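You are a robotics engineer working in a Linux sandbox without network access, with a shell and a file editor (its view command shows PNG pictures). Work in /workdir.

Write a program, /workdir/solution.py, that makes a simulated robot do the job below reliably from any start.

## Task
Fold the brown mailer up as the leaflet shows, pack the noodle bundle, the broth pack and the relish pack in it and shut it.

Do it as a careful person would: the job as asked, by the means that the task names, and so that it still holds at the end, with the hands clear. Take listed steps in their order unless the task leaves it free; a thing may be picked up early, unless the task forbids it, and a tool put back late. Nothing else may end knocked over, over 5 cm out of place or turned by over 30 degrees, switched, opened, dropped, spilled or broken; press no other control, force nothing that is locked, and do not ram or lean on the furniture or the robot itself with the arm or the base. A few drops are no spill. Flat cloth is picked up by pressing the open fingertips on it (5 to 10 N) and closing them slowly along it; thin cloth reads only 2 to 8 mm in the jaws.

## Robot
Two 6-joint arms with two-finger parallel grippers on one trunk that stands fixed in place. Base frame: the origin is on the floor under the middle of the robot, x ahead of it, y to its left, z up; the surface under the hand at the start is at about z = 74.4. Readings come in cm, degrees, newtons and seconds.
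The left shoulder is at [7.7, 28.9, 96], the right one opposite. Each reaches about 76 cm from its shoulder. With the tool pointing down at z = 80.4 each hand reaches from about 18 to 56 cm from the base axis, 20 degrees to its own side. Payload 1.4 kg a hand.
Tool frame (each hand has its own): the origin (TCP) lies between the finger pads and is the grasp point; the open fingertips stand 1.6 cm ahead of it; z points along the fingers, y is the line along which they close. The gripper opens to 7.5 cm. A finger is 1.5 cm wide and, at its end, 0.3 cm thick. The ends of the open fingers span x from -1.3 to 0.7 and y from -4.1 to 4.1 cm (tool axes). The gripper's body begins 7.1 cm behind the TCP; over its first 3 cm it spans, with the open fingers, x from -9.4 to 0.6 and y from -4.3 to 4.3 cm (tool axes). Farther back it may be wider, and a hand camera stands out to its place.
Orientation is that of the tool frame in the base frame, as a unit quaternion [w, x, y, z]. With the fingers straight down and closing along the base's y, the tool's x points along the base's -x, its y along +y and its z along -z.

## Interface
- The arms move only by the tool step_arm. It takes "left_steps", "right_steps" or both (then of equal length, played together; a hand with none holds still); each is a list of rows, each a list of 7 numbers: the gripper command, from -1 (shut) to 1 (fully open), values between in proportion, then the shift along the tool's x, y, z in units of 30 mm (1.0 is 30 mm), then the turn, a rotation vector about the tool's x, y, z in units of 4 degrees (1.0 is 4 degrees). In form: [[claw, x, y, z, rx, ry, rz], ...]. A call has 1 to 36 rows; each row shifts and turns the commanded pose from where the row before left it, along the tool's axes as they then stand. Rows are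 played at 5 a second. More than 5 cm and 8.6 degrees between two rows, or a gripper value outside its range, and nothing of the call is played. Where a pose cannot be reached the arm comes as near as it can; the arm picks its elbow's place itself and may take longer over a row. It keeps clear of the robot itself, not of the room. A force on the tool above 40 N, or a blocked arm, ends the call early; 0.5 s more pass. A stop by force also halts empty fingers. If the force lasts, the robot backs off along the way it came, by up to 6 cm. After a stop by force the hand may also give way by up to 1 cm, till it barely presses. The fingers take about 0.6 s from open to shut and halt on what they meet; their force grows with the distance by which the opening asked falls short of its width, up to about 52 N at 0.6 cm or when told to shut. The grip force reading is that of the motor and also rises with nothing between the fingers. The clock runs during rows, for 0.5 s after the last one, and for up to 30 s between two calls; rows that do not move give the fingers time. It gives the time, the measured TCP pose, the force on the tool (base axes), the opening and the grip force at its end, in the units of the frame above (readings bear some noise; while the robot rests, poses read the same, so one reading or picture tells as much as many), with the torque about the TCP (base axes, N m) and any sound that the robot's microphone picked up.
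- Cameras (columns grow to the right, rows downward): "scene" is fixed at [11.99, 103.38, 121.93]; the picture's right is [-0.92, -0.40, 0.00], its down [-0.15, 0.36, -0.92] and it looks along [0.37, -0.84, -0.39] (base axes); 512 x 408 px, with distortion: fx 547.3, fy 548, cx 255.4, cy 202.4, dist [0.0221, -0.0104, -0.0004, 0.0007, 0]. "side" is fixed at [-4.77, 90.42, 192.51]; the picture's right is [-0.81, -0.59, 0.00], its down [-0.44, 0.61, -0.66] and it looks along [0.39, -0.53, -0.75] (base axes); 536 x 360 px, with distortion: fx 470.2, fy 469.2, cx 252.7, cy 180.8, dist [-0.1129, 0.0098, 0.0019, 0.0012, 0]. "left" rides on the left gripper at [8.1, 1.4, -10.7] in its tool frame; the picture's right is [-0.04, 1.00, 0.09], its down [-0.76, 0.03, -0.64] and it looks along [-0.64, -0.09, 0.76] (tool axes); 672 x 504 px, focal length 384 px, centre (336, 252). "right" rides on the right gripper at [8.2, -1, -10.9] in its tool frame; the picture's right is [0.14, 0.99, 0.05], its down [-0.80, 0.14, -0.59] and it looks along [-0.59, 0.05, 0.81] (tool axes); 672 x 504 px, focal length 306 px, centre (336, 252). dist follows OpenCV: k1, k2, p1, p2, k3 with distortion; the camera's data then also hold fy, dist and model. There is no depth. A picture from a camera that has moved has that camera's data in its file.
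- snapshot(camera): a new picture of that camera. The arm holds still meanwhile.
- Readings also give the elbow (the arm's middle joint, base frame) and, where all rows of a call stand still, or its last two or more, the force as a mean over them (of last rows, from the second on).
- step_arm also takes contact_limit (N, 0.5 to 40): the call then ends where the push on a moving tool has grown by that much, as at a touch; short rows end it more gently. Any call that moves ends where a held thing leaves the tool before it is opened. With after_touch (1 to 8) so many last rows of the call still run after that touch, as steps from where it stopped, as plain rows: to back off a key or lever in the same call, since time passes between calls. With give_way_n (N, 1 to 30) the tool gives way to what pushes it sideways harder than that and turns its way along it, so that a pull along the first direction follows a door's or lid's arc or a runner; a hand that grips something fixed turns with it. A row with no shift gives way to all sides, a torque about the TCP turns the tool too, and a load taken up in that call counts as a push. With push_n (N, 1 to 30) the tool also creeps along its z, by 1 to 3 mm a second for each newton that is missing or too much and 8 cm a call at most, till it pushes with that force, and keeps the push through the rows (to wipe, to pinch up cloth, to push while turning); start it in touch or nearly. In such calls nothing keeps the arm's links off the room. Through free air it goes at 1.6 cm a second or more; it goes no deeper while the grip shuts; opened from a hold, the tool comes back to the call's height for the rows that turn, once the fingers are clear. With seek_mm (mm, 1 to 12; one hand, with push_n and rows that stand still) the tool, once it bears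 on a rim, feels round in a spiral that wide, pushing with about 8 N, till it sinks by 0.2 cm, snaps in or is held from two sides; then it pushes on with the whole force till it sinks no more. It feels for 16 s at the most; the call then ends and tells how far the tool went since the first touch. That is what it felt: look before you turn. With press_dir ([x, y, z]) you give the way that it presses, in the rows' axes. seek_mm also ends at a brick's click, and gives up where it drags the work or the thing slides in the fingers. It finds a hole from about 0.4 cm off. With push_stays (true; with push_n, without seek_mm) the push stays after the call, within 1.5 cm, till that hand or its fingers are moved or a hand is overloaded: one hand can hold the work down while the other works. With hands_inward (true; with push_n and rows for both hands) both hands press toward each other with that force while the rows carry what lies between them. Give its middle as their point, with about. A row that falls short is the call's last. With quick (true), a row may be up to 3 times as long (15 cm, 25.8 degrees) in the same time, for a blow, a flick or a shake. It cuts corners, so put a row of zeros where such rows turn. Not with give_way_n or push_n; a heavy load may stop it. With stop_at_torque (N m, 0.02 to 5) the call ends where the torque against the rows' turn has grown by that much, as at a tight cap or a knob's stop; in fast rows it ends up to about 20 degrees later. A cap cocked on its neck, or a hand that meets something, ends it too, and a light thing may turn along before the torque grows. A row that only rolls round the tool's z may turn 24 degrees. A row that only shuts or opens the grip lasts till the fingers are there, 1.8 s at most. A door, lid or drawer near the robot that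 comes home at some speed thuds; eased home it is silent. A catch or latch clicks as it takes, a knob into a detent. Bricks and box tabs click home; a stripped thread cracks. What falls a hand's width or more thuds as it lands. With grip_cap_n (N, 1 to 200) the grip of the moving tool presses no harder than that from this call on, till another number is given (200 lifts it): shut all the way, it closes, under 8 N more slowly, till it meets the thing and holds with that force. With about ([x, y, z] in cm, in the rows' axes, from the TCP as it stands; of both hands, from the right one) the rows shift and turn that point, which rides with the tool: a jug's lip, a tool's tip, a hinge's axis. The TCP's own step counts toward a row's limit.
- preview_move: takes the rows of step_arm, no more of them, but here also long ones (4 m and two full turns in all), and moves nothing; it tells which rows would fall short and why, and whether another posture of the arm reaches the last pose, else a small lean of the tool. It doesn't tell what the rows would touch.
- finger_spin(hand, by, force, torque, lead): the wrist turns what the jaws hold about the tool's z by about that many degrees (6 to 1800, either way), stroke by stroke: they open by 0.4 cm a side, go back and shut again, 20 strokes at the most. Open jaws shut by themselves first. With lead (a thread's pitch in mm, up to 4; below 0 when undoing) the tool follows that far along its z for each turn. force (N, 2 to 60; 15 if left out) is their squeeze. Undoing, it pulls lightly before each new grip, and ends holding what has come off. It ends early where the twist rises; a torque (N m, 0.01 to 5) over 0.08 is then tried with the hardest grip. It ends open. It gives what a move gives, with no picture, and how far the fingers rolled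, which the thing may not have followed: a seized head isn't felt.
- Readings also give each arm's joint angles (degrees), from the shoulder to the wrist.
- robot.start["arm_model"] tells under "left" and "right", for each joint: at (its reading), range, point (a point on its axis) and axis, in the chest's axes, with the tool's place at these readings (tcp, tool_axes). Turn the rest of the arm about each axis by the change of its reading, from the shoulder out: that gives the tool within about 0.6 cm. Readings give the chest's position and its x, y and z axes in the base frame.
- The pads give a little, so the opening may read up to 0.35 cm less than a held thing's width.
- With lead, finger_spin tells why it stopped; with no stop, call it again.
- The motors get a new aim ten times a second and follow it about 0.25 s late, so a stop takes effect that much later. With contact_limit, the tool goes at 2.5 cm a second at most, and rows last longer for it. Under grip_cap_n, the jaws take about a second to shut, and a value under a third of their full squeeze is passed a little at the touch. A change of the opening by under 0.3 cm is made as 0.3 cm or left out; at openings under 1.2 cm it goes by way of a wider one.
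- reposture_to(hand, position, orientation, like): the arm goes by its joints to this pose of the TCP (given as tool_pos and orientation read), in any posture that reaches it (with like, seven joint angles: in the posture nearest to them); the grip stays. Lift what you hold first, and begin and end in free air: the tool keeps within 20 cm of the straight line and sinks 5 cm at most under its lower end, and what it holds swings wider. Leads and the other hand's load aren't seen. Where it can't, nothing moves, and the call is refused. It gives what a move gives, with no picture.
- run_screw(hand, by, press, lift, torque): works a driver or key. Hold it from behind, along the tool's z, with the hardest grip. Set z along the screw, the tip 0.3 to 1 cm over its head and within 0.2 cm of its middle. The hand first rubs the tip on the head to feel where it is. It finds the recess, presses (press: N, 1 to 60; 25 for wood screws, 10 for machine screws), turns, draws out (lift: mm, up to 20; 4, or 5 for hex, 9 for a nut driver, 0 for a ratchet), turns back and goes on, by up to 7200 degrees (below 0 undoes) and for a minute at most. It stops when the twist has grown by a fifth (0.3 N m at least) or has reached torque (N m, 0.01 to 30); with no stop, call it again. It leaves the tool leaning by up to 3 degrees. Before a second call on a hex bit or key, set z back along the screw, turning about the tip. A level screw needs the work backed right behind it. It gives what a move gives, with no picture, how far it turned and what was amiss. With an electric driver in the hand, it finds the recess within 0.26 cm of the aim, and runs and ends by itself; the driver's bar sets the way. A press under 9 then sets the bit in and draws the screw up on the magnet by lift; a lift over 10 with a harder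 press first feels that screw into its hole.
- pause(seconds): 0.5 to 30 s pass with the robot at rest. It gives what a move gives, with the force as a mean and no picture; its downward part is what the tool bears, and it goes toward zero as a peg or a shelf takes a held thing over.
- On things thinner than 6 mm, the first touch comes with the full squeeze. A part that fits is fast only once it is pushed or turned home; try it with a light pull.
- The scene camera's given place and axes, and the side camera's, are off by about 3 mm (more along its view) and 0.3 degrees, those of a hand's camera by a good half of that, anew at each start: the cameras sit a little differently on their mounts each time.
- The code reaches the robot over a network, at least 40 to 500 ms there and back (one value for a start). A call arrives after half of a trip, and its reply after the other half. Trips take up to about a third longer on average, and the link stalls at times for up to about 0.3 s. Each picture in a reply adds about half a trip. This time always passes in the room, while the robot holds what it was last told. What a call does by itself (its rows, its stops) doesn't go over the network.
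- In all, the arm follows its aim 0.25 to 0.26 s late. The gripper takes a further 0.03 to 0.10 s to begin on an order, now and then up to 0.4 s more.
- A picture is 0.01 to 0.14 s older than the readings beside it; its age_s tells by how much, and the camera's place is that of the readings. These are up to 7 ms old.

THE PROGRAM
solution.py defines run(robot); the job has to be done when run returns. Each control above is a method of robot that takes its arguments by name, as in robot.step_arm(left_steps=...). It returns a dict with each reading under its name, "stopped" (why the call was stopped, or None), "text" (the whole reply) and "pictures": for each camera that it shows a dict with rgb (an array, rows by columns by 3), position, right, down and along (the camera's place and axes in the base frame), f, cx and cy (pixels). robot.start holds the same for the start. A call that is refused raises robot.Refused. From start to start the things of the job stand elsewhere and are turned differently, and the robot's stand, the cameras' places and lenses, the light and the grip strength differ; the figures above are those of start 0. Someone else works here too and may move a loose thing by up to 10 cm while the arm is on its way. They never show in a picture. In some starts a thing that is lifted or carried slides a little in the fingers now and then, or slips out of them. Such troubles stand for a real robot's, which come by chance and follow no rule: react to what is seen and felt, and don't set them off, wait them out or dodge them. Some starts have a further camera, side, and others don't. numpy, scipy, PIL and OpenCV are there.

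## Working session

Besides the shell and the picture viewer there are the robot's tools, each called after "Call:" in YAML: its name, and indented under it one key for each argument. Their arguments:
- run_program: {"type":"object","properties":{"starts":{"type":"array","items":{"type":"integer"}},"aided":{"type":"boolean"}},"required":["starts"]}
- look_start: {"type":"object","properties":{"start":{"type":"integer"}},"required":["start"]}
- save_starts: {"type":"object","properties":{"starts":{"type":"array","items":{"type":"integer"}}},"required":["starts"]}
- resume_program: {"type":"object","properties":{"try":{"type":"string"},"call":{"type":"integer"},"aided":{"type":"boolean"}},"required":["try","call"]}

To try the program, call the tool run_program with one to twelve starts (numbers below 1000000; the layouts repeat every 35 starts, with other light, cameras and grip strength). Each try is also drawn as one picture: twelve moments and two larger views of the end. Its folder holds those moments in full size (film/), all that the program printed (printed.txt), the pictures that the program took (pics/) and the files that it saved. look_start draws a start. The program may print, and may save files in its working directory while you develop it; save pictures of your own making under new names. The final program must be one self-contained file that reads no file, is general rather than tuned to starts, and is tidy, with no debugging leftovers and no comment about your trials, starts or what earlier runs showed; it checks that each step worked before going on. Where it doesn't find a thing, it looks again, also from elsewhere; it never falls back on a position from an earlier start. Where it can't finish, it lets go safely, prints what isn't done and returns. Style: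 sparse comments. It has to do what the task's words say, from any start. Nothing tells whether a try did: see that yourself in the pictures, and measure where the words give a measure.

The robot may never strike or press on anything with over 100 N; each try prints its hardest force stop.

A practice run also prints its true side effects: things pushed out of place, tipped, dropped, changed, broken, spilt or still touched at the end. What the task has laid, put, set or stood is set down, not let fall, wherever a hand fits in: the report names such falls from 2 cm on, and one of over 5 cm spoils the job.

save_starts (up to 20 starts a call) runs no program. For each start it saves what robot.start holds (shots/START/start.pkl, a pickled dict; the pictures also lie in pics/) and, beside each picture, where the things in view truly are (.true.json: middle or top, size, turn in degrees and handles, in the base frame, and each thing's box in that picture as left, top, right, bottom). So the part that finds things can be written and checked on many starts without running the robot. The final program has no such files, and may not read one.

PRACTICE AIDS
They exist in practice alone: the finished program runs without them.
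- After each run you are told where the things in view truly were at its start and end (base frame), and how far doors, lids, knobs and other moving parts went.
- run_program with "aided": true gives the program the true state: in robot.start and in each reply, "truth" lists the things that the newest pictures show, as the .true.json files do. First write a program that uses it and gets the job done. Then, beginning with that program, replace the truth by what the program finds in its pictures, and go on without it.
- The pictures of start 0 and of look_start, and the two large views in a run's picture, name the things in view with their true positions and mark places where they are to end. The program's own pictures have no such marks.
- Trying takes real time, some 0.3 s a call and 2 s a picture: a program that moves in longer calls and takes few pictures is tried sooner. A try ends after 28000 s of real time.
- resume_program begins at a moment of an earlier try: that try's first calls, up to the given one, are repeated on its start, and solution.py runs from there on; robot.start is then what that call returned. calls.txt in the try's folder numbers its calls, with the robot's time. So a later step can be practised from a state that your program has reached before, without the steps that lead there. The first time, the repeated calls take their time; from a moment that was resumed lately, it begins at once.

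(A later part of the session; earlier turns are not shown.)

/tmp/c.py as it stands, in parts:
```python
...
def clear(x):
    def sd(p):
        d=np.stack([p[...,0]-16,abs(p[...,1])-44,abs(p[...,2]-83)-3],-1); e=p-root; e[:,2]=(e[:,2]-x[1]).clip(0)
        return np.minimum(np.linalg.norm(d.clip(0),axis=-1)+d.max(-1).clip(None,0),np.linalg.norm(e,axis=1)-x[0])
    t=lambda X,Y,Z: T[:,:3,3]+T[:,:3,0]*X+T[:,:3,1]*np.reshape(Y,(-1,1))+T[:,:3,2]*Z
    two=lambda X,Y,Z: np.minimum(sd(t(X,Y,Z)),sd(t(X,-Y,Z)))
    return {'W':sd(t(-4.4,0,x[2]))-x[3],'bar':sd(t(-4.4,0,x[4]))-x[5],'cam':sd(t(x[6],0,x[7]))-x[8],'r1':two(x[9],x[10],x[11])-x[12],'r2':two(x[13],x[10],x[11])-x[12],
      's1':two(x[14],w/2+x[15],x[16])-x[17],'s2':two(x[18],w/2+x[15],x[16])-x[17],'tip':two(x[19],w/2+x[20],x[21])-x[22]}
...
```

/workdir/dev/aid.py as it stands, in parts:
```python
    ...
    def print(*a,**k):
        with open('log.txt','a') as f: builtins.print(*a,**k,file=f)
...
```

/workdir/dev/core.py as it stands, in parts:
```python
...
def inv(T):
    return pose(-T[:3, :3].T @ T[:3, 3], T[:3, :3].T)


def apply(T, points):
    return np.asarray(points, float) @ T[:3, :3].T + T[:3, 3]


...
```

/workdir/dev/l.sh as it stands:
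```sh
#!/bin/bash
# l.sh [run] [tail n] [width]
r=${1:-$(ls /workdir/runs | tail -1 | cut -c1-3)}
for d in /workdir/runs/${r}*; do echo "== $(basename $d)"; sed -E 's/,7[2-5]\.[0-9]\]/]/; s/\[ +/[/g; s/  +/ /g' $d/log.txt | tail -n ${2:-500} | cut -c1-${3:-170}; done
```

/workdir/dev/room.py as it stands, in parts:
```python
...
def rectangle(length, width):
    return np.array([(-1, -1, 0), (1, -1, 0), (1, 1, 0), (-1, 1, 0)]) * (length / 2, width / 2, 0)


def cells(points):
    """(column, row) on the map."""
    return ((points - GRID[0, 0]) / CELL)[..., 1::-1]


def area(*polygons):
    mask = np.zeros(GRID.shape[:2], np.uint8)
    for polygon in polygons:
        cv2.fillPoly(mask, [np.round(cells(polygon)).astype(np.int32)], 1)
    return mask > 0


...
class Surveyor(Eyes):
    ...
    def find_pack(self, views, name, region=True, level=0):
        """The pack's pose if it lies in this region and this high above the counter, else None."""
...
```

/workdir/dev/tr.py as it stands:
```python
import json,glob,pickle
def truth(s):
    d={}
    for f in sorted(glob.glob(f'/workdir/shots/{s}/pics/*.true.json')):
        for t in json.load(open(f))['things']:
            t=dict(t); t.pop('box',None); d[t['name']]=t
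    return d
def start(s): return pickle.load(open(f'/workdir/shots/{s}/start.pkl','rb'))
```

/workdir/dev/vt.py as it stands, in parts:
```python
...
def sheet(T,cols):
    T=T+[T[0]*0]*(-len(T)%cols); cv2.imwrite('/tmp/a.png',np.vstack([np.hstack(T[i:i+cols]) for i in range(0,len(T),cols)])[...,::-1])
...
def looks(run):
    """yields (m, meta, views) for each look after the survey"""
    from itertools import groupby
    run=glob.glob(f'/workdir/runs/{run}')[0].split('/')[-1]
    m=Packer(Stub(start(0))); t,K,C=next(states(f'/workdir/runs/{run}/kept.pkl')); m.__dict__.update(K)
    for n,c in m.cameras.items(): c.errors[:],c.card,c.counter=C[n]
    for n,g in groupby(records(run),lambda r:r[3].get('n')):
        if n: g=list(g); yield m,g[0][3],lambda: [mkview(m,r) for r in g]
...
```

Call:
run_program:
  starts: [3,28,32,23,18,1]
  aided: true

```text
start 3: the program ran to its end; ended at 1204 s after 721 calls; force stops 0; side effects: none; picture: runs/057_start3/film.png
truly, at the start (base frame, cm): brown mailer middle [46.5, 5.7, 73.7], turned 37.0 degrees; noodle bundle middle [48.6, -21.8, 74.3], turned 161.0 degrees; brown mailer inside top [46.3, 6.0, 73.9], turned 37.0 degrees; broth pack middle [39.7, 41.5, 74.4], turned 52.0 degrees; relish pack middle [38.0, -39.1, 74.4], turned -92.0 degrees; brown mailer left lid wing middle [26.4, 13.1, 73.7], turned to 0.0 degrees (shut 90.0, open 0.0); brown mailer left back ear middle [31.1, 5.2, 73.7], turned to 0.0 degrees (shut 90.0, open 0.0); brown mailer lid middle [35.6, 20.0, 73.7], turned to -0.0 degrees (shut 90.0, open 0.0); brown mailer back wall middle [41.0, 12.9, 73.7], turned to -0.0 degrees (shut 90.0, open 0.0); brown mailer tuck flap middle [30.5, 26.8, 73.7], turned to -0.0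 degrees (shut 90.0, open 0.0); brown mailer left outer wall middle [35.8, -2.5, 73.7], turned to -0.0 degrees (shut 90.0, open 0.0); brown mailer left wall top middle [33.0, -4.6, 73.7], turned to -0.0 degrees (shut 90.0, open 0.0); brown mailer left inner wall middle [30.2, -6.7, 73.7], turned to -0.0 degrees (shut 90.0, open 0.0); brown mailer right lid wing middle [44.8, 27.0, 73.7], turned to 0.0 degrees (shut 90.0, open 0.0); brown mailer right back ear middle [51.1, 20.4, 73.7], turned to 0.0 degrees (shut 90.0, open 0.0); brown mailer left front ear middle [41.9, -9.0, 73.7], turned to -0.0 degrees (shut 90.0, open 0.0)
truly, at the end (base frame, cm): brown mailer middle [42.1, 1.1, 73.7], turned -95.0 degrees; noodle bundle middle [41.9, 0.7, 74.6], turned -95.0 degrees; brown mailer inside top [42.5, 1.1, 73.9], turned -95.0 degrees; relish pack middle [41.3, 0.8, 77.8], turned 85.0 degrees; brown mailer left wall top middle [43.0, 11.1, 80.1], turned to 81.0 degrees (shut 90.0, open 0.0); brown mailer left front ear middle [39.7, 11.4, 76.8], turned to 89.5 degrees (shut 90.0, open 0.0); brown mailer right wall top middle [41.2, -8.9, 80.1], turned to 82.2 degrees (shut 90.0, open 0.0); brown mailer left outer wall middle [43.0, 11.4, 76.9], turned to 89.6 degrees (shut 90.0, open 0.0); brown mailer right front ear middle [37.9, -8.6, 76.8], turned to 89.5 degrees (shut 90.0, open 0.0); brown mailer left inner wall middle [42.9, 10.7, 77.0], turned to 98.3 degrees (shut 90.0, open 0.0); brown mailer right outer wall middle [41.2, -9.2, 76.9], turned to 89.6 degrees (shut 90.0, open 0.0); brown mailer left lid wing middle [42.9, 9.8, 77.5], turned to 103.3 degrees (shut 90.0, open 0.0); brown mailer right inner wall middle [41.2, -8.5, 77.0], turned to 97.1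 degrees (shut 90.0, open 0.0); brown mailer right lid wing middle [41.4, -7.5, 77.5], turned to 103.2 degrees (shut 90.0, open 0.0); brown mailer right back ear middle [44.4, -9.1, 76.7], turned to 89.5 degrees (shut 90.0, open 0.0); brown mailer left back ear middle [46.2, 10.8, 76.7], turned to 89.5 degrees (shut 90.0, open 0.0)
truly, parts that move: brown mailer left lid wing turns from 90 (shut) to 0 (open) degrees: 0 at the start, 0 to 172 on the way, 103.3 at the end; brown mailer left back ear turns from 90 (shut) to 0 (open) degrees: 0 at the start, 0 to 151.1 on the way, 89.5 at the end; brown mailer lid turns from 90 (shut) to 0 (open) degrees: -0 at the start, -5 to 91.1 on the way, 91.1 at the end; brown mailer back wall turns from 90 (shut) to 0 (open) degrees: -0 at the start, -0 to 138.8 on the way, 91.2 at the end; brown mailer tuck flap turns from 90 (shut) to 0 (open) degrees: -0 at the start, -0 to 115.2 on the way, 88.5 at the end; brown mailer left outer wall turns from 90 (shut) to 0 (open) degrees: -0 at the start, -0.9 to 90.4 on the way, 89.6 at the end; brown mailer left wall top turns from 90 (shut) to 0 (open) degrees: -0 at the start, -0.1 to 98.8 on the way, 81 at the end; brown mailer left inner wall turns from 90 (shut) to 0 (open) degrees: -0 at the start, -0 to 109.9 on the way, 98.3 at the end

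start 28: the program ran to its end; ended at 1186 s after 1009 calls; force stops 0; side effects: none; picture: runs/057_start28/film.png
truly, at the start (base frame, cm): brown mailer middle [36.1, 10.8, 75.0], turned 146.0 degrees; noodle bundle middle [39.7, 40.9, 75.7], turned 74.0 degrees; brown mailer inside top [35.9, 10.5, 75.2], turned 146.0 degrees; broth pack middle [22.8, -35.1, 75.7], turned -88.0 degrees; relish pack middle [22.6, -23.0, 75.7], turned 170.0 degrees; brown mailer tuck flap middle [21.2, -11.1, 75.0], turned to -0.0 degrees (shut 90.0, open 0.0); brown mailer lid middle [26.0, -4.0, 75.0], turned to -0.0 degrees (shut 90.0, open 0.0); brown mailer right outer wall middle [24.9, 18.4, 75.0], turned to -0.0 degrees (shut 90.0, open 0.0); brown mailer left lid wing middle [35.5, -10.5, 75.0], turned to 0.0 degrees (shut 90.0, open 0.0); brown mailer right wall top middle [22.1, 20.4, 75.0], turned to -0.0 degrees (shut 90.0, open 0.0); brown mailer right front ear middle [30.7, 25.3, 75.0], turned to -0.0 degrees (shut 90.0, open 0.0); brown mailer right inner wall middle [19.2, 22.3, 75.0], turned to -0.0 degrees (shut 90.0, open 0.0); brown mailer right back ear middle [20.7, 10.6, 75.0], turned to 0.0 degrees (shut 90.0, open 0.0); brown mailer front wall middle [41.2, 18.3, 75.0], turned to 0.0 degrees (shut 90.0, open 0.0); brown mailer back wall middle [31.0, 3.3, 75.0], turned to -0.0 degrees (shut 90.0, open 0.0); brown mailer right lid wing middle [16.4, 2.4, 75.0], turned to 0.0 degrees (shut 90.0, open 0.0)
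truly, at the end (base frame, cm): brown mailer middle [48.1, 0.9, 75.0], turned -95.0 degrees; noodle bundle middle [48.3, 1.8, 76.0], turned -90.0 degrees; brown mailer inside top [48.5, 0.9, 75.2], turned -95.0 degrees; broth pack middle [30.0, -46.4, 75.7], turned -38.0 degrees; relish pack middle [39.4, -43.0, 75.7], turned 159.0 degrees; brown mailer left front ear middle [45.7, 11.2, 78.1], turned to 89.5 degrees (shut 90.0, open 0.0); brown mailer right lid wing middle [52.2, -11.0, 87.1], turned to -1.1 degrees (shut 90.0, open 0.0); brown mailer left wall top middle [49.0, 10.9, 81.4], turned to 82.1 degrees (shut 90.0, open 0.0); brown mailer right wall top middle [47.3, -9.1, 81.4], turned to 82.6 degrees (shut 90.0, open 0.0); brown mailer right front ear middle [43.9, -8.8, 78.1], turned to 89.5 degrees (shut 90.0, open 0.0); brown mailer left lid wing middle [54.2, 12.0, 87.1], turned to -1.3 degrees (shut 90.0, open 0.0); brown mailer left outer wall middle [49.0, 11.2, 78.2], turned to 89.6 degrees (shut 90.0, open 0.0); brown mailer right outer wall middle [47.2, -9.4, 78.2], turned to 89.6 degrees (shut 90.0, open 0.0); brown mailer left inner wall middle [49.0, 10.5, 78.3], turned to 97.2 degrees (shut 90.0, open 0.0); brown mailer right inner wall middle [47.3, -8.7, 78.3], turned to 96.7 degrees (shut 90.0, open 0.0); brown mailer right back ear middle [50.5, -9.4, 78.1], turned to 89.5 degrees (shut 90.0, open 0.0)
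truly, parts that move: brown mailer tuck flap turns from 90 (shut) to 0 (open) degrees: -0 at the start, -1.1 to 5.4 on the way, 1.1 at the end; brown mailer lid turns from 90 (shut) to 0 (open) degrees: -0 at the start, -1.9 to 27.3 on the way, 9.2 at the end; brown mailer right outer wall turns from 90 (shut) to 0 (open) degrees: -0 at the start, -1.5 to 90.4 on the way, 89.6 at the end; brown mailer left lid wing turns from 90 (shut) to 0 (open) degrees: 0 at the start, -11.6 to 0.6 on the way, -1.3 at the end; brown mailer right wall top turns from 90 (shut) to 0 (open) degrees: -0 at the start, -0 to 99.2 on the way, 82.6 at the end; brown mailer right front ear turns from 90 (shut) to 0 (open) degrees: -0 at the start, -23.1 to 153.7 on the way, 89.5 at the end; brown mailer right inner wall turns from 90 (shut) to 0 (open) degrees: -0 at the start, -0 to 104.1 on the way, 96.7 at the end; brown mailer right back ear turns from 90 (shut) to 0 (open) degrees: 0 at the start, -3.4 to 151.2 on the way, 89.5 at the end

start 32: the program ran to its end; ended at 986 s after 754 calls; force stops 0; side effects: none; picture: runs/057_start32/film.png
truly, at the start (base frame, cm): brown mailer middle [30.6, -4.2, 73.5], turned -99.0 degrees; noodle bundle middle [41.6, 29.7, 74.2], turned 54.0 degrees; brown mailer inside top [31.0, -4.2, 73.7], turned -99.0 degrees; broth pack middle [18.7, -42.8, 74.2], turned -96.0 degrees; relish pack middle [32.3, -34.9, 74.2], turned 8.0 degrees; brown mailer front wall middle [21.7, -2.7, 73.5], turned to 0.0 degrees (shut 90.0, open 0.0); brown mailer left front ear middle [23.9, 9.8, 73.5], turned to -0.0 degrees (shut 90.0, open 0.0); brown mailer left outer wall middle [32.9, 9.2, 73.5], turned to -0.0 degrees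 (shut 90.0, open 0.0); brown mailer back wall middle [39.6, -5.6, 73.5], turned to -0.0 degrees (shut 90.0, open 0.0); brown mailer left wall top middle [33.4, 12.6, 73.5], turned to 0.0 degrees (shut 90.0, open 0.0); brown mailer left back ear middle [41.5, 6.8, 73.5], turned to 0.0 degrees (shut 90.0, open 0.0); brown mailer left inner wall middle [34.0, 16.0, 73.5], turned to 0.0 degrees (shut 90.0, open 0.0); brown mailer right front ear middle [19.8, -15.1, 73.5], turned to -0.0 degrees (shut 90.0, open 0.0); brown mailer right outer wall middle [28.4, -17.5, 73.5], turned to -0.0 degrees (shut 90.0, open 0.0); brown mailer right back ear middle [37.4, -18.1, 73.5], turned to 0.0 degrees (shut 90.0, open 0.0); brown mailer right inner wall middle [27.3, -24.3, 73.5], turned to 0.0 degrees (shut 90.0, open 0.0)
truly, at the end (base frame, cm): brown mailer middle [48.0, 11.8, 73.5], turned -137.0 degrees; noodle bundle middle [47.8, 12.2, 74.5], turned -136.0 degrees; brown mailer inside top [48.3, 11.5, 73.7], turned -137.0 degrees; broth pack middle [46.9, 11.5, 76.0], turned 44.0 degrees; relish pack middle [46.9, 11.4, 77.6], turned 43.0 degrees; brown mailer tuck flap middle [44.2, 15.9, 86.7], turned to 54.6 degrees (shut 90.0, open 0.0); brown mailer front wall middle [44.0, 16.2, 76.7], turned to 89.9 degrees (shut 90.0, open 0.0); brown mailer lid middle [49.0, 10.8, 83.6], turned to 48.0 degrees (shut 90.0, open 0.0); brown mailer left lid wing middle [54.3, 17.8, 82.0], turned to 103.1 degrees (shut 90.0, open 0.0); brown mailer left front ear middle [53.1, 21.0, 76.6], turned to 89.5 degrees (shut 90.0, open 0.0); brown mailer right lid wing middle [41.6, 6.0, 82.0], turned to 102.9 degrees (shut 90.0, open 0.0); brown mailer right front ear middle [38.5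, 7.4, 76.6], turned to 89.5 degrees (shut 90.0, open 0.0); brown mailer left wall top middle [55.4, 18.6, 79.9], turned to 80.3 degrees (shut 90.0, open 0.0); brown mailer right wall top middle [40.7, 5.0, 79.9], turned to 81.7 degrees (shut 90.0, open 0.0); brown mailer left inner wall middle [55.1, 18.4, 76.9], turned to 99.0 degrees (shut 90.0, open 0.0); brown mailer left outer wall middle [55.6, 18.9, 76.7], turned to 89.6 degrees (shut 90.0, open 0.0)
truly, parts that move: brown mailer front wall turns from 90 (shut) to 0 (open) degrees: 0 at the start, -23 to 144.1 on the way, 89.9 at the end; brown mailer left front ear turns from 90 (shut) to 0 (open) degrees: -0 at the start, -21.6 to 155.1 on the way, 89.5 at the end; brown mailer left outer wall turns from 90 (shut) to 0 (open) degrees: -0 at the start, -1 to 90.4 on the way, 89.6 at the end; brown mailer back wall turns from 90 (shut) to 0 (open) degrees: -0 at the start, -0 to 138.1 on the way, 91 at the end; brown mailer left wall top turns from 90 (shut) to 0 (open) degrees: 0 at the start, -0.3 to 99 on the way, 80.3 at the end; brown mailer left back ear turns from 90 (shut) to 0 (open) degrees: 0 at the start, 0 to 153.7 on the way, 89.5 at the end; brown mailer left inner wall turns from 90 (shut) to 0 (open) degrees: 0 at the start, -0.7 to 108.9 on the way, 99 at the end; brown mailer right front ear turns from 90 (shut) to 0 (open) degrees: -0 at the start, -21.6 to 154.1 on the way, 89.5 at the end

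start 23: the program ran to its end; ended at 1274 s after 811 calls; force stops 0; side effects: none; picture: runs/057_start23/film.png
truly, at the start (base frame, cm): brown mailer middle [42.2, -20.1, 74.6], turned -13.0 degrees; noodle bundle middle [24.3, -42.8, 75.2], turned -109.0 degrees; brown mailer inside top [42.3, -19.7, 74.7], turned -13.0 degrees; broth pack middle [43.4, 31.7, 75.2], turned -98.0 degrees; relish pack middle [40.8, -41.3, 75.2], turned 4.0 degrees; brown mailer left back ear middle [31.8, -8.6, 74.6], turned to 0.0 degrees (shut 90.0, open 0.0); brown mailer left lid wing middle [34.9, 0.0, 74.6], turned to 0.0 degrees (shut 90.0, open 0.0); brown mailer left wall top middle [25.6, -16.3, 74.6], turned to 0.0 degrees (shut 90.0, open 0.0); brown mailer left inner wall middle [22.3, -15.6, 74.6], turned to 0.0 degrees (shut 90.0, open 0.0); brown mailer left outer wall middle [29.0, -17.1, 74.6], turned to -0.0 degrees (shut 90.0, open 0.0); brown mailer left front ear middle [27.9, -26.0, 74.6], turned to -0.0 degrees (shut 90.0, open 0.0); brown mailer lid middle [46.1, -2.5, 74.6], turned to -0.0 degrees (shut 90.0, open 0.0); brown mailer back wall middle [44.2, -11.2, 74.6], turned to -0.0 degrees (shut 90.0, open 0.0); brown mailer front wall middle [40.2, -28.9, 74.6], turned to 0.0 degrees (shut 90.0, open 0.0); brown mailer tuck flap middle [48.0, 5.8, 74.6], turned to -0.0 degrees (shut 90.0, open 0.0); brown mailer right lid wing middle [57.4, -5.0, 74.6], turned to 0.0 degrees (shut 90.0, open 0.0)
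truly, at the end (base frame, cm): brown mailer middle [56.9, 7.0, 74.6], turned -88.0 degrees; noodle bundle middle [54.3, 6.3, 75.5], turned 91.0 degrees; brown mailer inside top [57.3, 7.0, 74.7], turned -88.0 degrees; broth pack middle [33.9, 45.2, 75.2], turned -152.0 degrees; relish pack middle [40.8, -41.3, 75.2], turned 4.0 degrees; brown mailer left front ear middle [53.3, 16.9, 77.6], turned to 89.5 degrees (shut 90.0, open 0.0); brown mailer left wall top middle [56.6, 17.0, 80.9], turned to 80.7 degrees (shut 90.0, open 0.0); brown mailer left lid wing middle [59.5, 18.6, 85.8], turned to -1.4 degrees (shut 90.0, open 0.0); brown mailer left outer wall middle [56.5, 17.3, 77.7], turned to 89.6 degrees (shut 90.0, open 0.0); brown mailer left inner wall middle [56.6, 16.6, 77.9], turned to 98.5 degrees (shut 90.0, open 0.0); brown mailer tuck flap middle [55.2, 6.9, 92.9], turned to 1.5 degrees (shut 90.0, open 0.0); brown mailer front wall middle [51.0, 6.8, 77.7], turned to 90.0 degrees (shut 90.0, open 0.0); brown mailer left back ear middle [59.9, 17.1, 77.6], turned to 89.5 degrees (shut 90.0, open 0.0); brown mailer lid middle [59.8, 7.0, 85.7], turned to 32.8 degrees (shut 90.0, open 0.0); brown mailer right front ear middle [53.9, -3.2, 77.6], turned to 89.5 degrees (shut 90.0, open 0.0); brown mailer right lid wing middle [60.2, -4.5, 85.8], turned to -1.4 degrees (shut 90.0, open 0.0)
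truly, parts that move: brown mailer left back ear turns from 90 (shut) to 0 (open) degrees: 0 at the start, 0 to 147.2 on the way, 89.5 at the end; brown mailer left lid wing turns from 90 (shut) to 0 (open) degrees: 0 at the start, -8.1 to 1.7 on the way, -1.4 at the end; brown mailer left wall top turns from 90 (shut) to 0 (open) degrees: 0 at the start, 0 to 98.4 on the way, 80.7 at the end; brown mailer left inner wall turns from 90 (shut) to 0 (open) degrees: 0 at the start, 0 to 111 on the way, 98.5 at the end; brown mailer left outer wall turns from 90 (shut) to 0 (open) degrees: -0 at the start, -0.9 to 90.4 on the way, 89.6 at the end; brown mailer left front ear turns from 90 (shut) to 0 (open) degrees: -0 at the start, -22.4 to 149.1 on the way, 89.5 at the end; brown mailer lid turns from 90 (shut) to 0 (open) degrees: -0 at the start, -0 to 43.9 on the way, 32.8 at the end; brown mailer back wall turns from 90 (shut) to 0 (open) degrees: -0 at the start, -0 to 138.2 on the way, 89.2 at the end

start 18: the program ran to its end; ended at 1004 s after 758 calls; force stops 1, the hardest at 40 N; side effects: none; picture: runs/057_start18/film.png
truly, at the start (base frame, cm): brown mailer middle [44.2, 10.8, 73.2], turned -65.0 degrees; noodle bundle middle [53.5, 44.3, 73.9], turned -89.0 degrees; brown mailer inside top [44.6, 11.0, 73.4], turned -65.0 degrees; broth pack middle [39.3, -26.9, 73.8], turned -101.0 degrees; relish pack middle [57.8, -17.4, 73.8], turned 165.0 degrees; brown mailer left wall top middle [37.2, 26.3, 73.2], turned to 0.0 degrees (shut 90.0, open 0.0); brown mailer left outer wall middle [38.6, 23.1, 73.2], turned to -0.0 degrees (shut 90.0, open 0.0); brown mailer left inner wall middle [35.7, 29.4, 73.2], turned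 to 0.0 degrees (shut 90.0, open 0.0); brown mailer left front ear middle [30.9, 18.6, 73.2], turned to -0.0 degrees (shut 90.0, open 0.0); brown mailer left back ear middle [47.1, 26.0, 73.2], turned to 0.0 degrees (shut 90.0, open 0.0); brown mailer front wall middle [36.0, 7.1, 73.2], turned to 0.0 degrees (shut 90.0, open 0.0); brown mailer back wall middle [52.5, 14.6, 73.2], turned to -0.0 degrees (shut 90.0, open 0.0); brown mailer left lid wing middle [55.8, 28.8, 73.2], turned to 0.0 degrees (shut 90.0, open 0.0); brown mailer right front ear middle [41.3, -4.4, 73.2], turned to -0.0 degrees (shut 90.0, open 0.0); brown mailer lid middle [60.5, 18.3, 73.2], turned to -0.0 degrees (shut 90.0, open 0.0); brown mailer right outer wall middle [49.8, -1.5, 73.2], turned to -0.0 degrees (shut 90.0, open 0.0)
truly, at the end (base frame, cm): brown mailer middle [41.3, 1.3, 73.2], turned -93.0 degrees; noodle bundle middle [41.5, 1.1, 74.2], turned 90.0 degrees; brown mailer inside top [41.7, 1.3, 73.4], turned -93.0 degrees; broth pack middle [38.4, -43.2, 73.8], turned 157.0 degrees; relish pack middle [52.1, -42.3, 73.8], turned 164.0 degrees; brown mailer left lid wing middle [47.7, 12.5, 85.3], turned to -1.1 degrees (shut 90.0, open 0.0); brown mailer right lid wing middle [46.5, -10.5, 85.3], turned to 0.3 degrees (shut 90.0, open 0.0); brown mailer left wall top middle [41.8, 11.3, 79.6], turned to 80.8 degrees (shut 90.0, open 0.0); brown mailer right wall top middle [40.8, -8.7, 79.6], turned to 80.5 degrees (shut 90.0, open 0.0); brown mailer left front ear middle [38.5, 11.5, 76.3], turned to 89.5 degrees (shut 90.0, open 0.0); brown mailer left outer wall middle [41.8, 11.6, 76.4], turned to 89.6 degrees (shut 90.0, open 0.0); brown mailer right front ear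 middle [37.5, -8.5, 76.3], turned to 89.5 degrees (shut 90.0, open 0.0); brown mailer left inner wall middle [41.8, 10.9, 76.5], turned to 98.4 degrees (shut 90.0, open 0.0); brown mailer right outer wall middle [40.8, -9.0, 76.4], turned to 89.6 degrees (shut 90.0, open 0.0); brown mailer right inner wall middle [40.9, -8.3, 76.5], turned to 98.7 degrees (shut 90.0, open 0.0); brown mailer left back ear middle [45.1, 11.1, 76.2], turned to 89.5 degrees (shut 90.0, open 0.0)
truly, parts that move: brown mailer left wall top turns from 90 (shut) to 0 (open) degrees: 0 at the start, -0.1 to 99 on the way, 80.8 at the end; brown mailer left outer wall turns from 90 (shut) to 0 (open) degrees: -0 at the start, -1 to 90.4 on the way, 89.6 at the end; brown mailer left inner wall turns from 90 (shut) to 0 (open) degrees: 0 at the start, 0 to 104.1 on the way, 98.4 at the end; brown mailer left front ear turns from 90 (shut) to 0 (open) degrees: -0 at the start, -27.9 to 152.4 on the way, 89.5 at the end; brown mailer left back ear turns from 90 (shut) to 0 (open) degrees: 0 at the start, 0 to 151.2 on the way, 89.5 at the end; brown mailer front wall turns from 90 (shut) to 0 (open) degrees: 0 at the start, -23.5 to 147 on the way, 89.2 at the end; brown mailer back wall turns from 90 (shut) to 0 (open) degrees: -0 at the start, -0 to 138.8 on the way, 90.6 at the end; brown mailer left lid wing turns from 90 (shut) to 0 (open) degrees: 0 at the start, -7.2 to 1.2 on the way, -1.1 at the end

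start 1: the program ran to its end; ended at 1567 s after 1335 calls; force stops 1, the hardest at 40 N; side effects: none; picture: runs/057_start1/film.png
truly, at the start (base frame, cm): brown mailer middle [33.4, 3.1, 74.1], turned -103.0 degrees; noodle bundle middle [35.6, 44.1, 74.7], turned -44.0 degrees; brown mailer inside top [33.8, 3.0, 74.3], turned -103.0 degrees; broth pack middle [22.0, -32.7, 74.8], turned -116.0 degrees; relish pack middle [40.9, -23.3, 74.8], turned -100.0 degrees; brown mailer left outer wall middle [36.5, 16.2, 74.1], turned to -0.0 degrees (shut 90.0, open 0.0); brown mailer left wall top middle [37.3, 19.6, 74.1], turned to 0.0 degrees (shut 90.0, open 0.0); brown mailer right back ear middle [39.2, -11.3, 74.1], turned to 0.0 degrees (shut 90.0, open 0.0); brown mailer left inner wall middle [38.1, 22.9, 74.1], turned to 0.0 degrees (shut 90.0, open 0.0); brown mailer right inner wall middle [28.7, -16.8, 74.1], turned to 0.0 degrees (shut 90.0, open 0.0); brown mailer right wall top middle [29.5, -13.4, 74.1], turned to 0.0 degrees (shut 90.0, open 0.0); brown mailer left front ear middle [27.6, 17.4, 74.1], turned to -0.0 degrees (shut 90.0, open 0.0); brown mailer right outer wall middle [30.3, -10.1, 74.1], turned to -0.0 degrees (shut 90.0, open 0.0); brown mailer left back ear middle [45.0, 13.3, 74.1], turned to 0.0 degrees (shut 90.0, open 0.0); brown mailer right lid wing middle [48.3, -12.3, 74.1], turned to 0.0 degrees (shut 90.0, open 0.0); brown mailer front wall middle [24.6, 5.2, 74.1], turned to 0.0 degrees (shut 90.0, open 0.0)
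truly, at the end (base frame, cm): brown mailer middle [54.7, -11.0, 74.1], turned -67.0 degrees; noodle bundle middle [55.4, -10.6, 75.0], turned -68.0 degrees; broth pack middle [41.0, -44.9, 74.8], turned 157.0 degrees; relish pack middle [52.0, -42.0, 74.8], turned 165.0 degrees; brown mailer front wall middle [49.2, -13.3, 77.2], turned to 89.4 degrees (shut 90.0, open 0.0); brown mailer right front ear middle [55.5, -21.5, 77.2], turned to 89.5 degrees (shut 90.0, open 0.0); brown mailer right wall top middle [58.5, -20.2, 80.5], turned to 82.4 degrees (shut 90.0, open 0.0); brown mailer right inner wall middle [58.4, -19.9, 77.4], turned to 96.9 degrees (shut 90.0, open 0.0); brown mailer right outer wall middle [58.6, -20.5, 77.3], turned to 89.6 degrees (shut 90.0, open 0.0); brown mailer right lid wing middle [64.7, -19.3, 86.2], turned to -1.4 degrees (shut 90.0, open 0.0); brown mailer right back ear middle [61.5, -19.0, 77.1], turned to 89.5 degrees (shut 90.0, open 0.0); brown mailer tuck flap middle [60.4, -8.6, 94.7], turned to 1.4 degrees (shut 90.0, open 0.0); brown mailer left front ear middle [47.8, -3.0, 77.2], turned to 89.5 degrees (shut 90.0, open 0.0); brown mailer lid middle [60.2, -8.7, 86.2], turned to -1.1 degrees (shut 90.0, open 0.0); brown mailer left wall top middle [50.8, -1.7, 80.5], turned to 80.9 degrees (shut 90.0, open 0.0); brown mailer left inner wall middle [50.9, -2.1, 77.4], turned to 98.4 degrees (shut 90.0, open 0.0)
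truly, parts that move: brown mailer left outer wall turns from 90 (shut) to 0 (open) degrees: -0 at the start, -1.2 to 90.4 on the way, 89.6 at the end; brown mailer left wall top turns from 90 (shut) to 0 (open) degrees: 0 at the start, 0 to 98.8 on the way, 80.9 at the end; brown mailer right back ear turns from 90 (shut) to 0 (open) degrees: 0 at the start, -2.6 to 150.2 on the way, 89.5 at the end; brown mailer left inner wall turns from 90 (shut) to 0 (open) degrees: 0 at the start, 0 to 110.2 on the way, 98.4 at the end; brown mailer right inner wall turns from 90 (shut) to 0 (open) degrees: 0 at the start, 0 to 102.2 on the way, 96.9 at the end; brown mailer right wall top turns from 90 (shut) to 0 (open) degrees: 0 at the start, 0 to 99.2 on the way, 82.4 at the end; brown mailer left front ear turns from 90 (shut) to 0 (open) degrees: -0 at the start, -24.5 to 154.9 on the way, 89.5 at the end; brown mailer right outer wall turns from 90 (shut) to 0 (open) degrees: -0 at the start, -1.8 to 90.4 on the way, 89.6 at the end
```

```bash
cd /workdir/dev; cat > tr.sh <<'EOF'
#!/bin/bash
# troubles per run
r=${1:-$(ls /workdir/runs | tail -1 | cut -c1-3)}
for d in /workdir/runs/${r}*; do echo "== $(basename $d)"; awk '/^--/{s=$0} / t[0-9]+/{match($0,/ t[0-9]+/);t=substr($0,RSTART,RLENGTH)} /^Trouble|^GAVE|^DONE|Error|FAILED/{print t,s,"|",$0}' $d/log.txt | sed 's/Trouble: //; s/-- //; s/the //g' | cut -c1-${2:-130}; done
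EOF
chmod +x tr.sh; ./tr.sh
```

```text
== 057_start1
 t685 packing noodle | noodle pack is not in mailer
 t700 packing noodle | a hand met too much resistance
 t849 packing noodle | noodle pack could not be taken
 t1200 packing noodle | noodle pack could not be taken
 t1566 packing noodle | GAVE UP packing noodle
== 057_start18
 t537 raising left wall | a hand met too much resistance
 t788 packing noodle | noodle pack is not in mailer
 t804 packing noodle | left hand cannot reach [81.2 70.3 81.5] [-29. 115. -42.  50.  98.  38.]
 t969 packing noodle | left hand cannot reach [81.2 70.3 81.5] [-29. 115. -42.  50.  98.  38.]
 t986 packing noodle | left hand cannot reach [81.2 70.3 81.5] [-29. 115. -42.  50.  98.  38.]
 t1003 packing noodle | GAVE UP packing noodle
== 057_start23
 t156 raising front wall | a pack slipped out
 t278 raising front wall | a pack slipped out
 t1069 packing noodle | noodle pack is not in mailer
 t1090 packing noodle | noodle pack is not to be seen
 t1219 packing noodle | mailer keeps moving
 t1250 packing noodle | mailer keeps moving
 t1272 packing noodle | GAVE UP packing noodle
== 057_start28
 t705 packing noodle | noodle pack is not in mailer
 t720 packing noodle | a hand met too much resistance
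 t910 packing noodle | left hand cannot reach [77.2 55.2 83.7] [-20.  90.   5.  28.  78. -40.]
 t1170 packing noodle | left hand cannot reach [77.2 55.2 83.7] [-20.  90.   5.  28.  78. -40.]
 t1185 packing noodle | GAVE UP packing noodle
== 057_start3
 t1202 shutting lid | DONE
== 057_start32
 t894 shutting lid | left hand cannot reach [35.8  5.  81.6] [ 47.  37. 162. -88.  93. -76.]
 t917 shutting lid | mailer keeps moving
 t942 shutting lid | mailer keeps moving
 t968 shutting lid | mailer keeps moving
 t985 shutting lid | GAVE UP shutting lid
```

```bash
cd /workdir/dev && grep -h -E "^\*in|^inside" ../runs/057*/log.txt | cut -c1-110; cat pe.py; grep -n "^def \|^class " vt.py
```

```text
*in n[-0.3 -0.   1. ]-1/0
inside None 0.00 t685 box[42.1,0.5,74.1]-91/0
*in n[0.7 0.4 1.1]1/0
inside None 0.00 t788 box[40.4,1.4,73.2]-91/0
*in n[0.4 0.  1.1]0/0
inside None 0.13 t1069 box[40.4,1.2,74.6]-92/0 F90
*in n[-0.3  0.3  1.1]-1/0
inside None 0.01 t705 box[41.2,0.5,75.0]-91/0 lid-1
*in n[1.8 0.1 1. ]0/0
inside [-1.64 0.12] 0.41 t916 box[40.4,0.9,73.7]-93/0
*in n[0.5 0.2 1. ]0/0
inside [-0.27 0.2 ] 0.52 t936 box[40.4,0.9,73.7]-93/0
*in n[0.5 0.2 1. ]0/0 b[-0.1 -0.   2.6]0/0
inside [0.54 0.01] 0.73 t983 box[40.4,0.9,73.7]-93/0
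*in n[0.5 0.2 1. ]0/0 b[-0.1 -0.   2.6]0/0 r[ 0.3 -0.5  4.2]0/0
inside [ 0.71 -0.26] 0.81 t1031 box[40.4,0.9,73.7]-93/0
*in n[-0.4 -0.   1.1]-1/0
inside [-0.57 0.27] 0.31 t711 box[41.2,1.7,73.5]-91/0
*in n[-0.4 -0.   1.1]-1/0 b[ 0.5 -0.3  2.6]-1/0
inside [ 0.68 -0.11] 0.88 t747 box[41.2,1.7,73.5]-91/0
*in n[-0.4 -0.   1.1]-1/0 b[ 0.5 -0.4  2.6]-1/0 r[ 0.5 -0.3  4.2]-2/0
inside [-0.26 -0.23] 0.75 t786 box[41.2,1.7,73.5]-91/0
from vt import *
for run in sys.argv[1:]:
  s=run
  for m,M,V in looks(run):
    if M['pack'] and M['T']:
        m.B=M['B']; c=apply(m.off,M['T']['centre']); near=np.linalg.norm((GRID-c)[...,:2],axis=2)<15
        P=m.find_pack(V(),M['pack'],near); e=berr(P,flat_pose(*c,M['T']['yaw'])) if P is not None else np.full(4,99); s+=f" {M['pack'][0]}({e[0]:.1f},{e[1]:.1f},{(e[3]+90)%180-90:.0f}){m.last[0]:.2f}"
  print(s)
5:class Stub:
7:def draw(m,views,w=448,cols=3,path='/tmp/a.png'):
16:def sheet(T,cols):
18:def berr(B,T): D=inv(T)@B; return np.r_[D[:3,3],heading(D)]
19:def records(run):
22:def mkview(m,rec):
26:def surveyed(run,cls=Packer,side=False):
33:def cached(run,cls=Packer,side=False):
43:def note(*a): pass
44:def states(path):
47:def looks(run):
```

```bash
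cd /workdir/dev && sed -n 47,70p vt.py; cat > ie.py <<'EOF'
from vt import *
T=[]
for run in sys.argv[1:]:
  for m,M,V in looks(run):
    if M['tag']=='inside' and M['pack']=='noodle':
        m.B=M['B']; v=V(); P=m.find_pack(v,M['pack'],area(apply(m.B, rectangle(16, 9))),M['level'])
        print(run,P if P is None else (inv(m.B)@P)[:2,3].round(1),'%.2f'%m.last[0])
        im=cv2.resize((v[0].rgb*(.6+.4*v[0].clear[...,None])).clip(0,255).astype('u1'),(448,336)); c=cells(m.B[:3,3]).astype(int)
        im[:120,:120]=cv2.resize((127+127*m.last[1][c[1]-30:c[1]+30,c[0]-30:c[0]+30]).astype('u1'),(120,120))[...,None]; T.append(im); break
sheet(T,3)
EOF
./py ie.py 057_start{1,18,23,28,32,3}
```

```text
def looks(run):
    """yields (m, meta, views) for each look after the survey"""
    from itertools import groupby
    run=glob.glob(f'/workdir/runs/{run}')[0].split('/')[-1]
    m=Packer(Stub(start(0))); t,K,C=next(states(f'/workdir/runs/{run}/kept.pkl')); m.__dict__.update(K)
    for n,c in m.cameras.items(): c.errors[:],c.card,c.counter=C[n]
    for n,g in groupby(records(run),lambda r:r[3].get('n')):
        if n: g=list(g); yield m,g[0][3],lambda: [mkview(m,r) for r in g]
_s=open('/workdir/dev/t3.py').read(); exec(_s[_s.index("TN={"):_s.index("Folder.tw=")])
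057_start1 None 0.00
057_start18 None 0.00
057_start23 None 0.13
057_start28 None 0.01
057_start32 [-0.6  0.3] 0.31
057_start3 [1.6 0.1] 0.41
```

View /tmp/a.png

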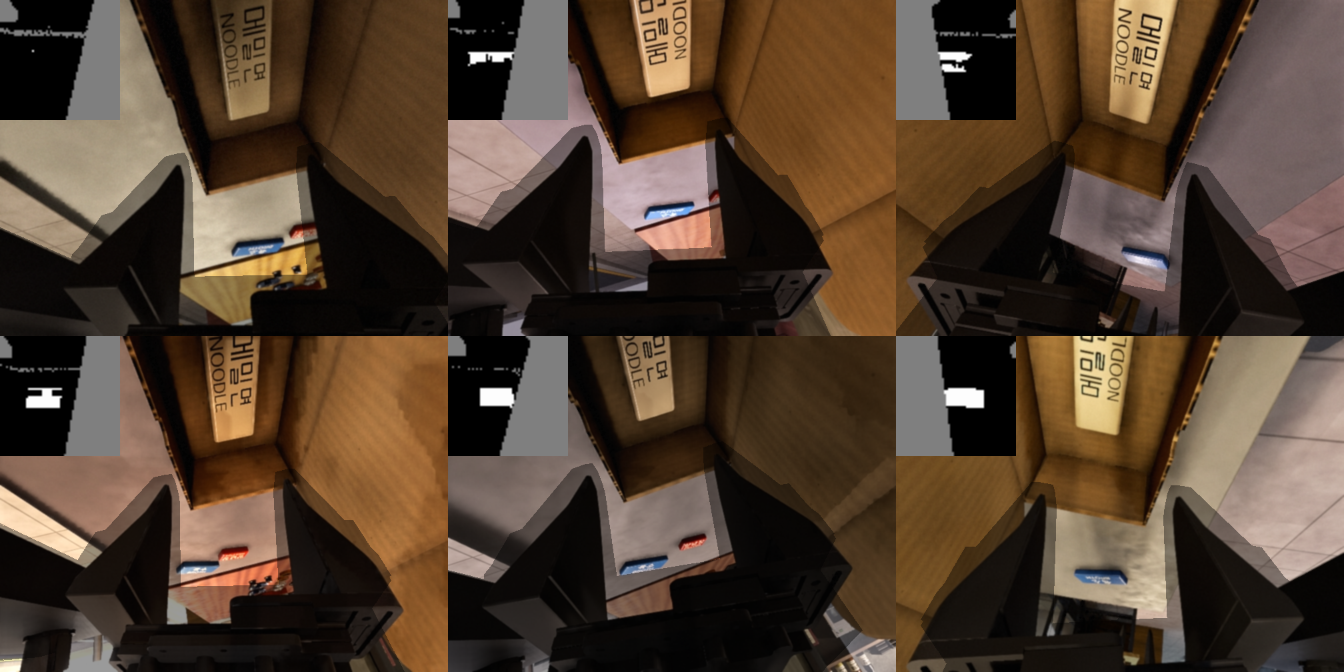

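```bash
cd /workdir/dev && ./l.sh 057_start23 900 140 | sed -n 2,34p; ./l.sh 057_start18 900 200 | grep -B6 -A8 "too much resis"; ./l.sh 057_start32 900 140 | sed -n '/-- shutting/,$p' | head -26
```

```text
surveyed [0.1 -0.1 0.2] -0.0 t124 box[42.2,-20.1]-13/0
-- raising the front wall
*broth True [35.2 33.2] 87 [37.5, 32.5] -95.0 0 0.94
*broth False [35.3 33.2] 86 [35.2, 32.8] -94.0 0 0.91
picked t156 box[42.2,-20.1]-13/0 |l [-18.5 50.5 0.5] F[1 0 0] w4.29/4
 !! 162 stopped in row 9 (left hand): the held thing left the tool; the commanded pose is now the measured one
Trouble: a pack slipped out
*let_go e(-0.1,0.1,0) t183 box[42.2,-20.1]-13/0
*broth False [35.2 39.6] 50 [34.9, 39.3] -131.0 0 0.94
picked t244 box[42.2,-20.1]-13/0 |l [-19.9 56.7 0.5] F[1 0 1] w4.29/4
set down t251 box[42.2,-20.1]-13/0 |l [-21.9 62.2 0.5] F[1 0 1] w4.29/4
*broth False [34.4 45.4] 29 [33.9, 45.2] -152.0 0 0.89
*noodle False [24.2 -43.7] 71 [24.3, -42.8] -109.0 0 0.92
picked t278 box[42.2,-20.1]-13/0 |r [-12.6 -27.1 0.8] F[-1 0 0] w4.38/4
 !! 280 stopped in row 2 (right hand): the held thing left the tool; the commanded pose is now the measured one
Trouble: a pack slipped out
*let_go e(-0.1,0.1,0) t304 box[42.2,-20.1]-13/0
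*noodle False [23.7 -43.5] 70 [23.9, -42.6] -109.0 0 0.92
picked t367 box[42.2,-20.1]-13/0 |r [-13.2 -26.8 0.8] F[-1 1 2] w4.35/7
 !! 374 stopped in row 3 (right hand): the held thing left the tool; the commanded pose is now the measured one
set down t374 box[42.2,-20.1]-13/0 |r [-7.9 -29.1 0.6] F[-1 1 1] w4.21/5
*noodle False [28. -46.6] -37 [27.3, -46.0] -37.0 0 0.91
*moved e(0.1,-0.2,0) t391 box[42.2,-20.1]-13/0
slid t404 box[38.0,-11.5]-50/0 |l [-9.9 15.2 0.5] F[-5 -3 12] |r [-2.5 -7. 0.3] F[3 1 9]
*slide_blank e(0.1,0.1,0) t406 box[37.9,-11.4]-50/0
*moved e(0.2,-0.0,0) t413 box[37.9,-11.4]-50/0
slid t425 box[38.2,-7.3]-92/0 |l [-14.6 5.2 0.5] F[-1 -6 11] |r [10.5 -4.4 0.4] F[1 4 10]
*slide_blank e(0.0,-0.0,0) t427 box[38.2,-7.3]-92/0
*moved e(0.1,-0.0,0) t434 box[38.2,-7.3]-92/0
slid t443 box[39.0,-4.4]-113/0 |l [-15.3 -7.3 0.4] F[5 0 7] |r [12.2 7.4 0.4] F[3 -1 8]
*slide_blank e(-0.1,0.1,0) t446 box[39.1,-4.3]-113/0
*moved e(0.0,0.1,-0) t451 box[39.1,-4.3]-113/0
slid t460 box[39.5,-3.7]-117/0 |l [-13.9 -9. 0.4] F[3 1 12] |r [12.5 8.3 0.5] F[2 0 7]
half t514 box[40.1,0.9]-89/0 LBe80 B89 |l [-10.6 2.5 2.6] F[-1 0 -1]
over t521 box[40.1,0.9]-89/0 B71 LBe151 |l [-5.7 4.5 2.4] F[-1 -1 0]
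*ear e(0.0,0.0,-0) t524 box[40.1,0.9]-89/0 LBe85
-- raising the left wall
under t537 box[40.4,1.1]-89/13 F92 |l [-22.3 -1.7 0.4] F[-1 0 -1]
 !! 538 stops so far: 1, the hardest at 40 N stopped in row 3 (right hand): the force on the tool passed its limit at 40 N (the readings are from after the stop); the commanded pose is now the measure
Trouble: a hand met too much resistance
 !! 540 stops so far: 1, the hardest at 40 N
 !! 541 stops so far: 1, the hardest at 40 N
 !! 542 stops so far: 1, the hardest at 40 N
 !! 544 stops so far: 1, the hardest at 40 N
 !! 545 stops so far: 1, the hardest at 40 N
 !! 546 stops so far: 1, the hardest at 40 N
 !! 548 stops so far: 1, the hardest at 40 N
 !! 549 stops so far: 1, the hardest at 40 N
-- shutting the lid
*station e(-0.1,0.0,-0) t853 box[41.2,1.9]-91/0
*moved e(-0.1,-0.0,-0) t858 box[41.2,1.9]-91/0
tuck held t862 box[41.2,1.9]-91/0 lid-2 tuck1 |r [6.2 5.8 21.6] F[0 -1 1] w0.20/58
*fold_tuck e(0.6,0.2,1) dlid-16 dtuck6 t866 box[41.2,1.9]-91/4 lid-1 tuck83
stage t876 box[41.3,1.9]-91/2 B89 lid-3 tuck84 |l [-1.5 9.1 18.7] F[0 1 6]
left t881 box[41.3,1.9]-91/0 tuck83 |l [-1.5 8.7 18.8] F[-1 1 9]
stage t884 box[41.3,1.9]-91/0 lid-1 tuck90 |l [-1.5 8.1 18.1] F[-2 -3 12]
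stage t886 box[41.3,1.9]-91/0 tuck96 |l [-1.5 6.7 18.2] F[0 2 12]
astride t887 box[41.3,1.9]-91/0 |l [-1.5 6.7 18.2] F[-1 1 11]
*fold_tuck e(0.1,-0.0,0) t887 box[41.3,1.9]-91/0
lid t890 box[42.5,1.8]-94/0 B91 lid48 tuck72 |l [-1.9 -3. 14.7] F[1 0 1]
lid t892 box[42.5,1.8]-94/0 lid65 tuck68 |l [-2.1 -5.9 11.6] F[0 0 3]
lid t894 box[42.5,1.8]-94/0 lid76 |l [-2.1 -6.7 9.4] F[0 0 3]
Trouble: the left hand cannot reach [35.8 5. 81.6] [47. 37. 162. -88. 93. -76.]
*let_go e(0.7,-0.3,3) t910 box[47.3,3.9]-112/0 tuck55
*station e(0.1,-0.1,1) t910 box[47.3,3.9]-112/0
*moved e(-0.1,-0.0,-0) t917 box[47.7,6.7]-118/0 lid58
Trouble: the mailer keeps moving
*let_go e(0.1,-0.1,1) t934 box[47.8,6.7]-118/0 lid48
*station e(0.2,-0.1,1) t934 box[47.8,6.7]-118/0
*moved e(-0.1,0.0,-0) t942 box[48.2,9.3]-125/0 lid59
Trouble: the mailer keeps moving
*let_go e(0.3,0.1,1) t959 box[48.3,9.3]-125/0 lid48
*station e(0.4,0.2,-0) t959 box[48.3,9.3]-125/0
*moved e(-0.1,-0.9,6) t968 box[48.0,11.8]-137/0 lid60
```

```bash
cd /workdir/dev && ./l.sh 057_start3 900 140 | sed -n '/-- shutting/,/DONE/p' | head -22 | tail -n +4; ./l.sh 049 900 140 | tail -n 17 | head -8; cat le.py
```

```text
tuck held t1129 box[40.6,1.1]-94/0 lid1 |r [6.2 5.8 21.8] F[0 1 0] w0.20/57
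*fold_tuck e(0.6,0.5,1) dtuck7 t1133 box[40.7,1.1]-94/4 lid-2 tuck85
stage t1145 box[40.7,1.1]-94/2 B89 lid-4 tuck87 |l [-1.7 5.8 19.3] F[-2 2 10]
left t1151 box[40.7,1.1]-94/0 lid-2 tuck101 |l [-1.8 5. 17.8] F[1 -2 4]
stage t1154 box[40.7,1.1]-94/0 lid8 tuck115 |l [-2. 3.7 15. ] F[0 -6 7]
stage t1157 box[41.5,1.1]-95/0 B91 lid15 |l [-1.9 1.9 14.8] F[-1 -5 4] w4.49/19
astride t1159 box[41.6,1.1]-95/0 lid10 |l [-2.1 2.2 14.9] F[0 0 6] w5.00/7
*fold_tuck e(0.0,0.0,0) t1159 box[41.6,1.1]-95/0
lid t1165 box[41.6,1.1]-95/0 lid23 |l [-2.2 0.4 13.7] F[1 0 6] w5.00/7
 !! 1168 stopped in row 7 (left hand): the held thing left the tool; the commanded pose is now the measured one
lid t1168 box[42.0,1.1]-95/0 lid52 |l [-2.1 -2.4 10.5] F[1 -1 2]
lid t1170 box[42.0,1.1]-95/0 lid61 |l [-2.2 -2.9 9.2] F[2 0 4]
lid t1172 box[42.1,1.1]-95/0 lid68 |l [-2.2 -3.3 8. ] F[0 -2 2]
pressing t1180 box[42.1,1.1]-95/0 lid70 |r [5.4 0. 9.2] F[0 1 6]
gone t1185 box[42.1,1.2]-95/0 F89 tuck102 |r [5.5 0.1 9.2] F[1 0 4]
home t1188 box[42.1,1.1]-95/0 lid91 tuck88 |r [6. -0.7 6.6] F[2 -1 20]
*lower_lid e(-0.1,-0.0,-0) t1191 box[42.1,1.1]-95/0
*shut e(0.0,0.0,-0) t1202 box[42.1,1.1]-95/0
DONE
== 049_start7
 !! 675 left hand out of reach, approached as far as the arm can: row 1 (row 1: the arm can't take that pose from this posture; short by 0.0
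resumed 0.06999999999998074
look t675 box[43.9,4.1]-95/0 F90 RBe90 Lt82 Li97 Ro90 Rt82 Ri98 lid66 tuck114 Lw103 Rw103 B91
(np.float64(3.2898802292252998), np.float64(6.359513612882728))
p t676 box[43.9,4.1]-95/0 RFe90 lid69 |r [5.3 1.1 8.6] F[0 1 6] |l [-2.5 -3.4 8.9] F[0 -1 2]
gone t679 box[43.9,4.1]-95/0 lid70 tuck103 |r [5.4 1.1 8.5] F[0 1 4]
[-2.99 0.48 4.7 -6.33 -4.66 -3.22]
from vt import *
for run in sys.argv[1:]:
    print(run); own=None
    for m,M,V in looks(run):
        if M['pack'] or M['T'] is None: continue
        own=own or dict(M['folds']); m.B=M['B']; own.update({k:M['folds'][k] for k in M['loose']}); m.folds=own; t=time.time(); v=V(); m.track(v,dict.fromkeys(M['loose'],15))
        print(' ',M['tag'],berr(m.B,M['T'])[[0,1,3]].round(1),*[f'{SH[k]}{m.folds[k]:.0f}/{a:.0f}' for k,a in M['F'].items() if abs(m.folds[k]-a)>3.5],'%.1fs'%(time.time()-t))
```

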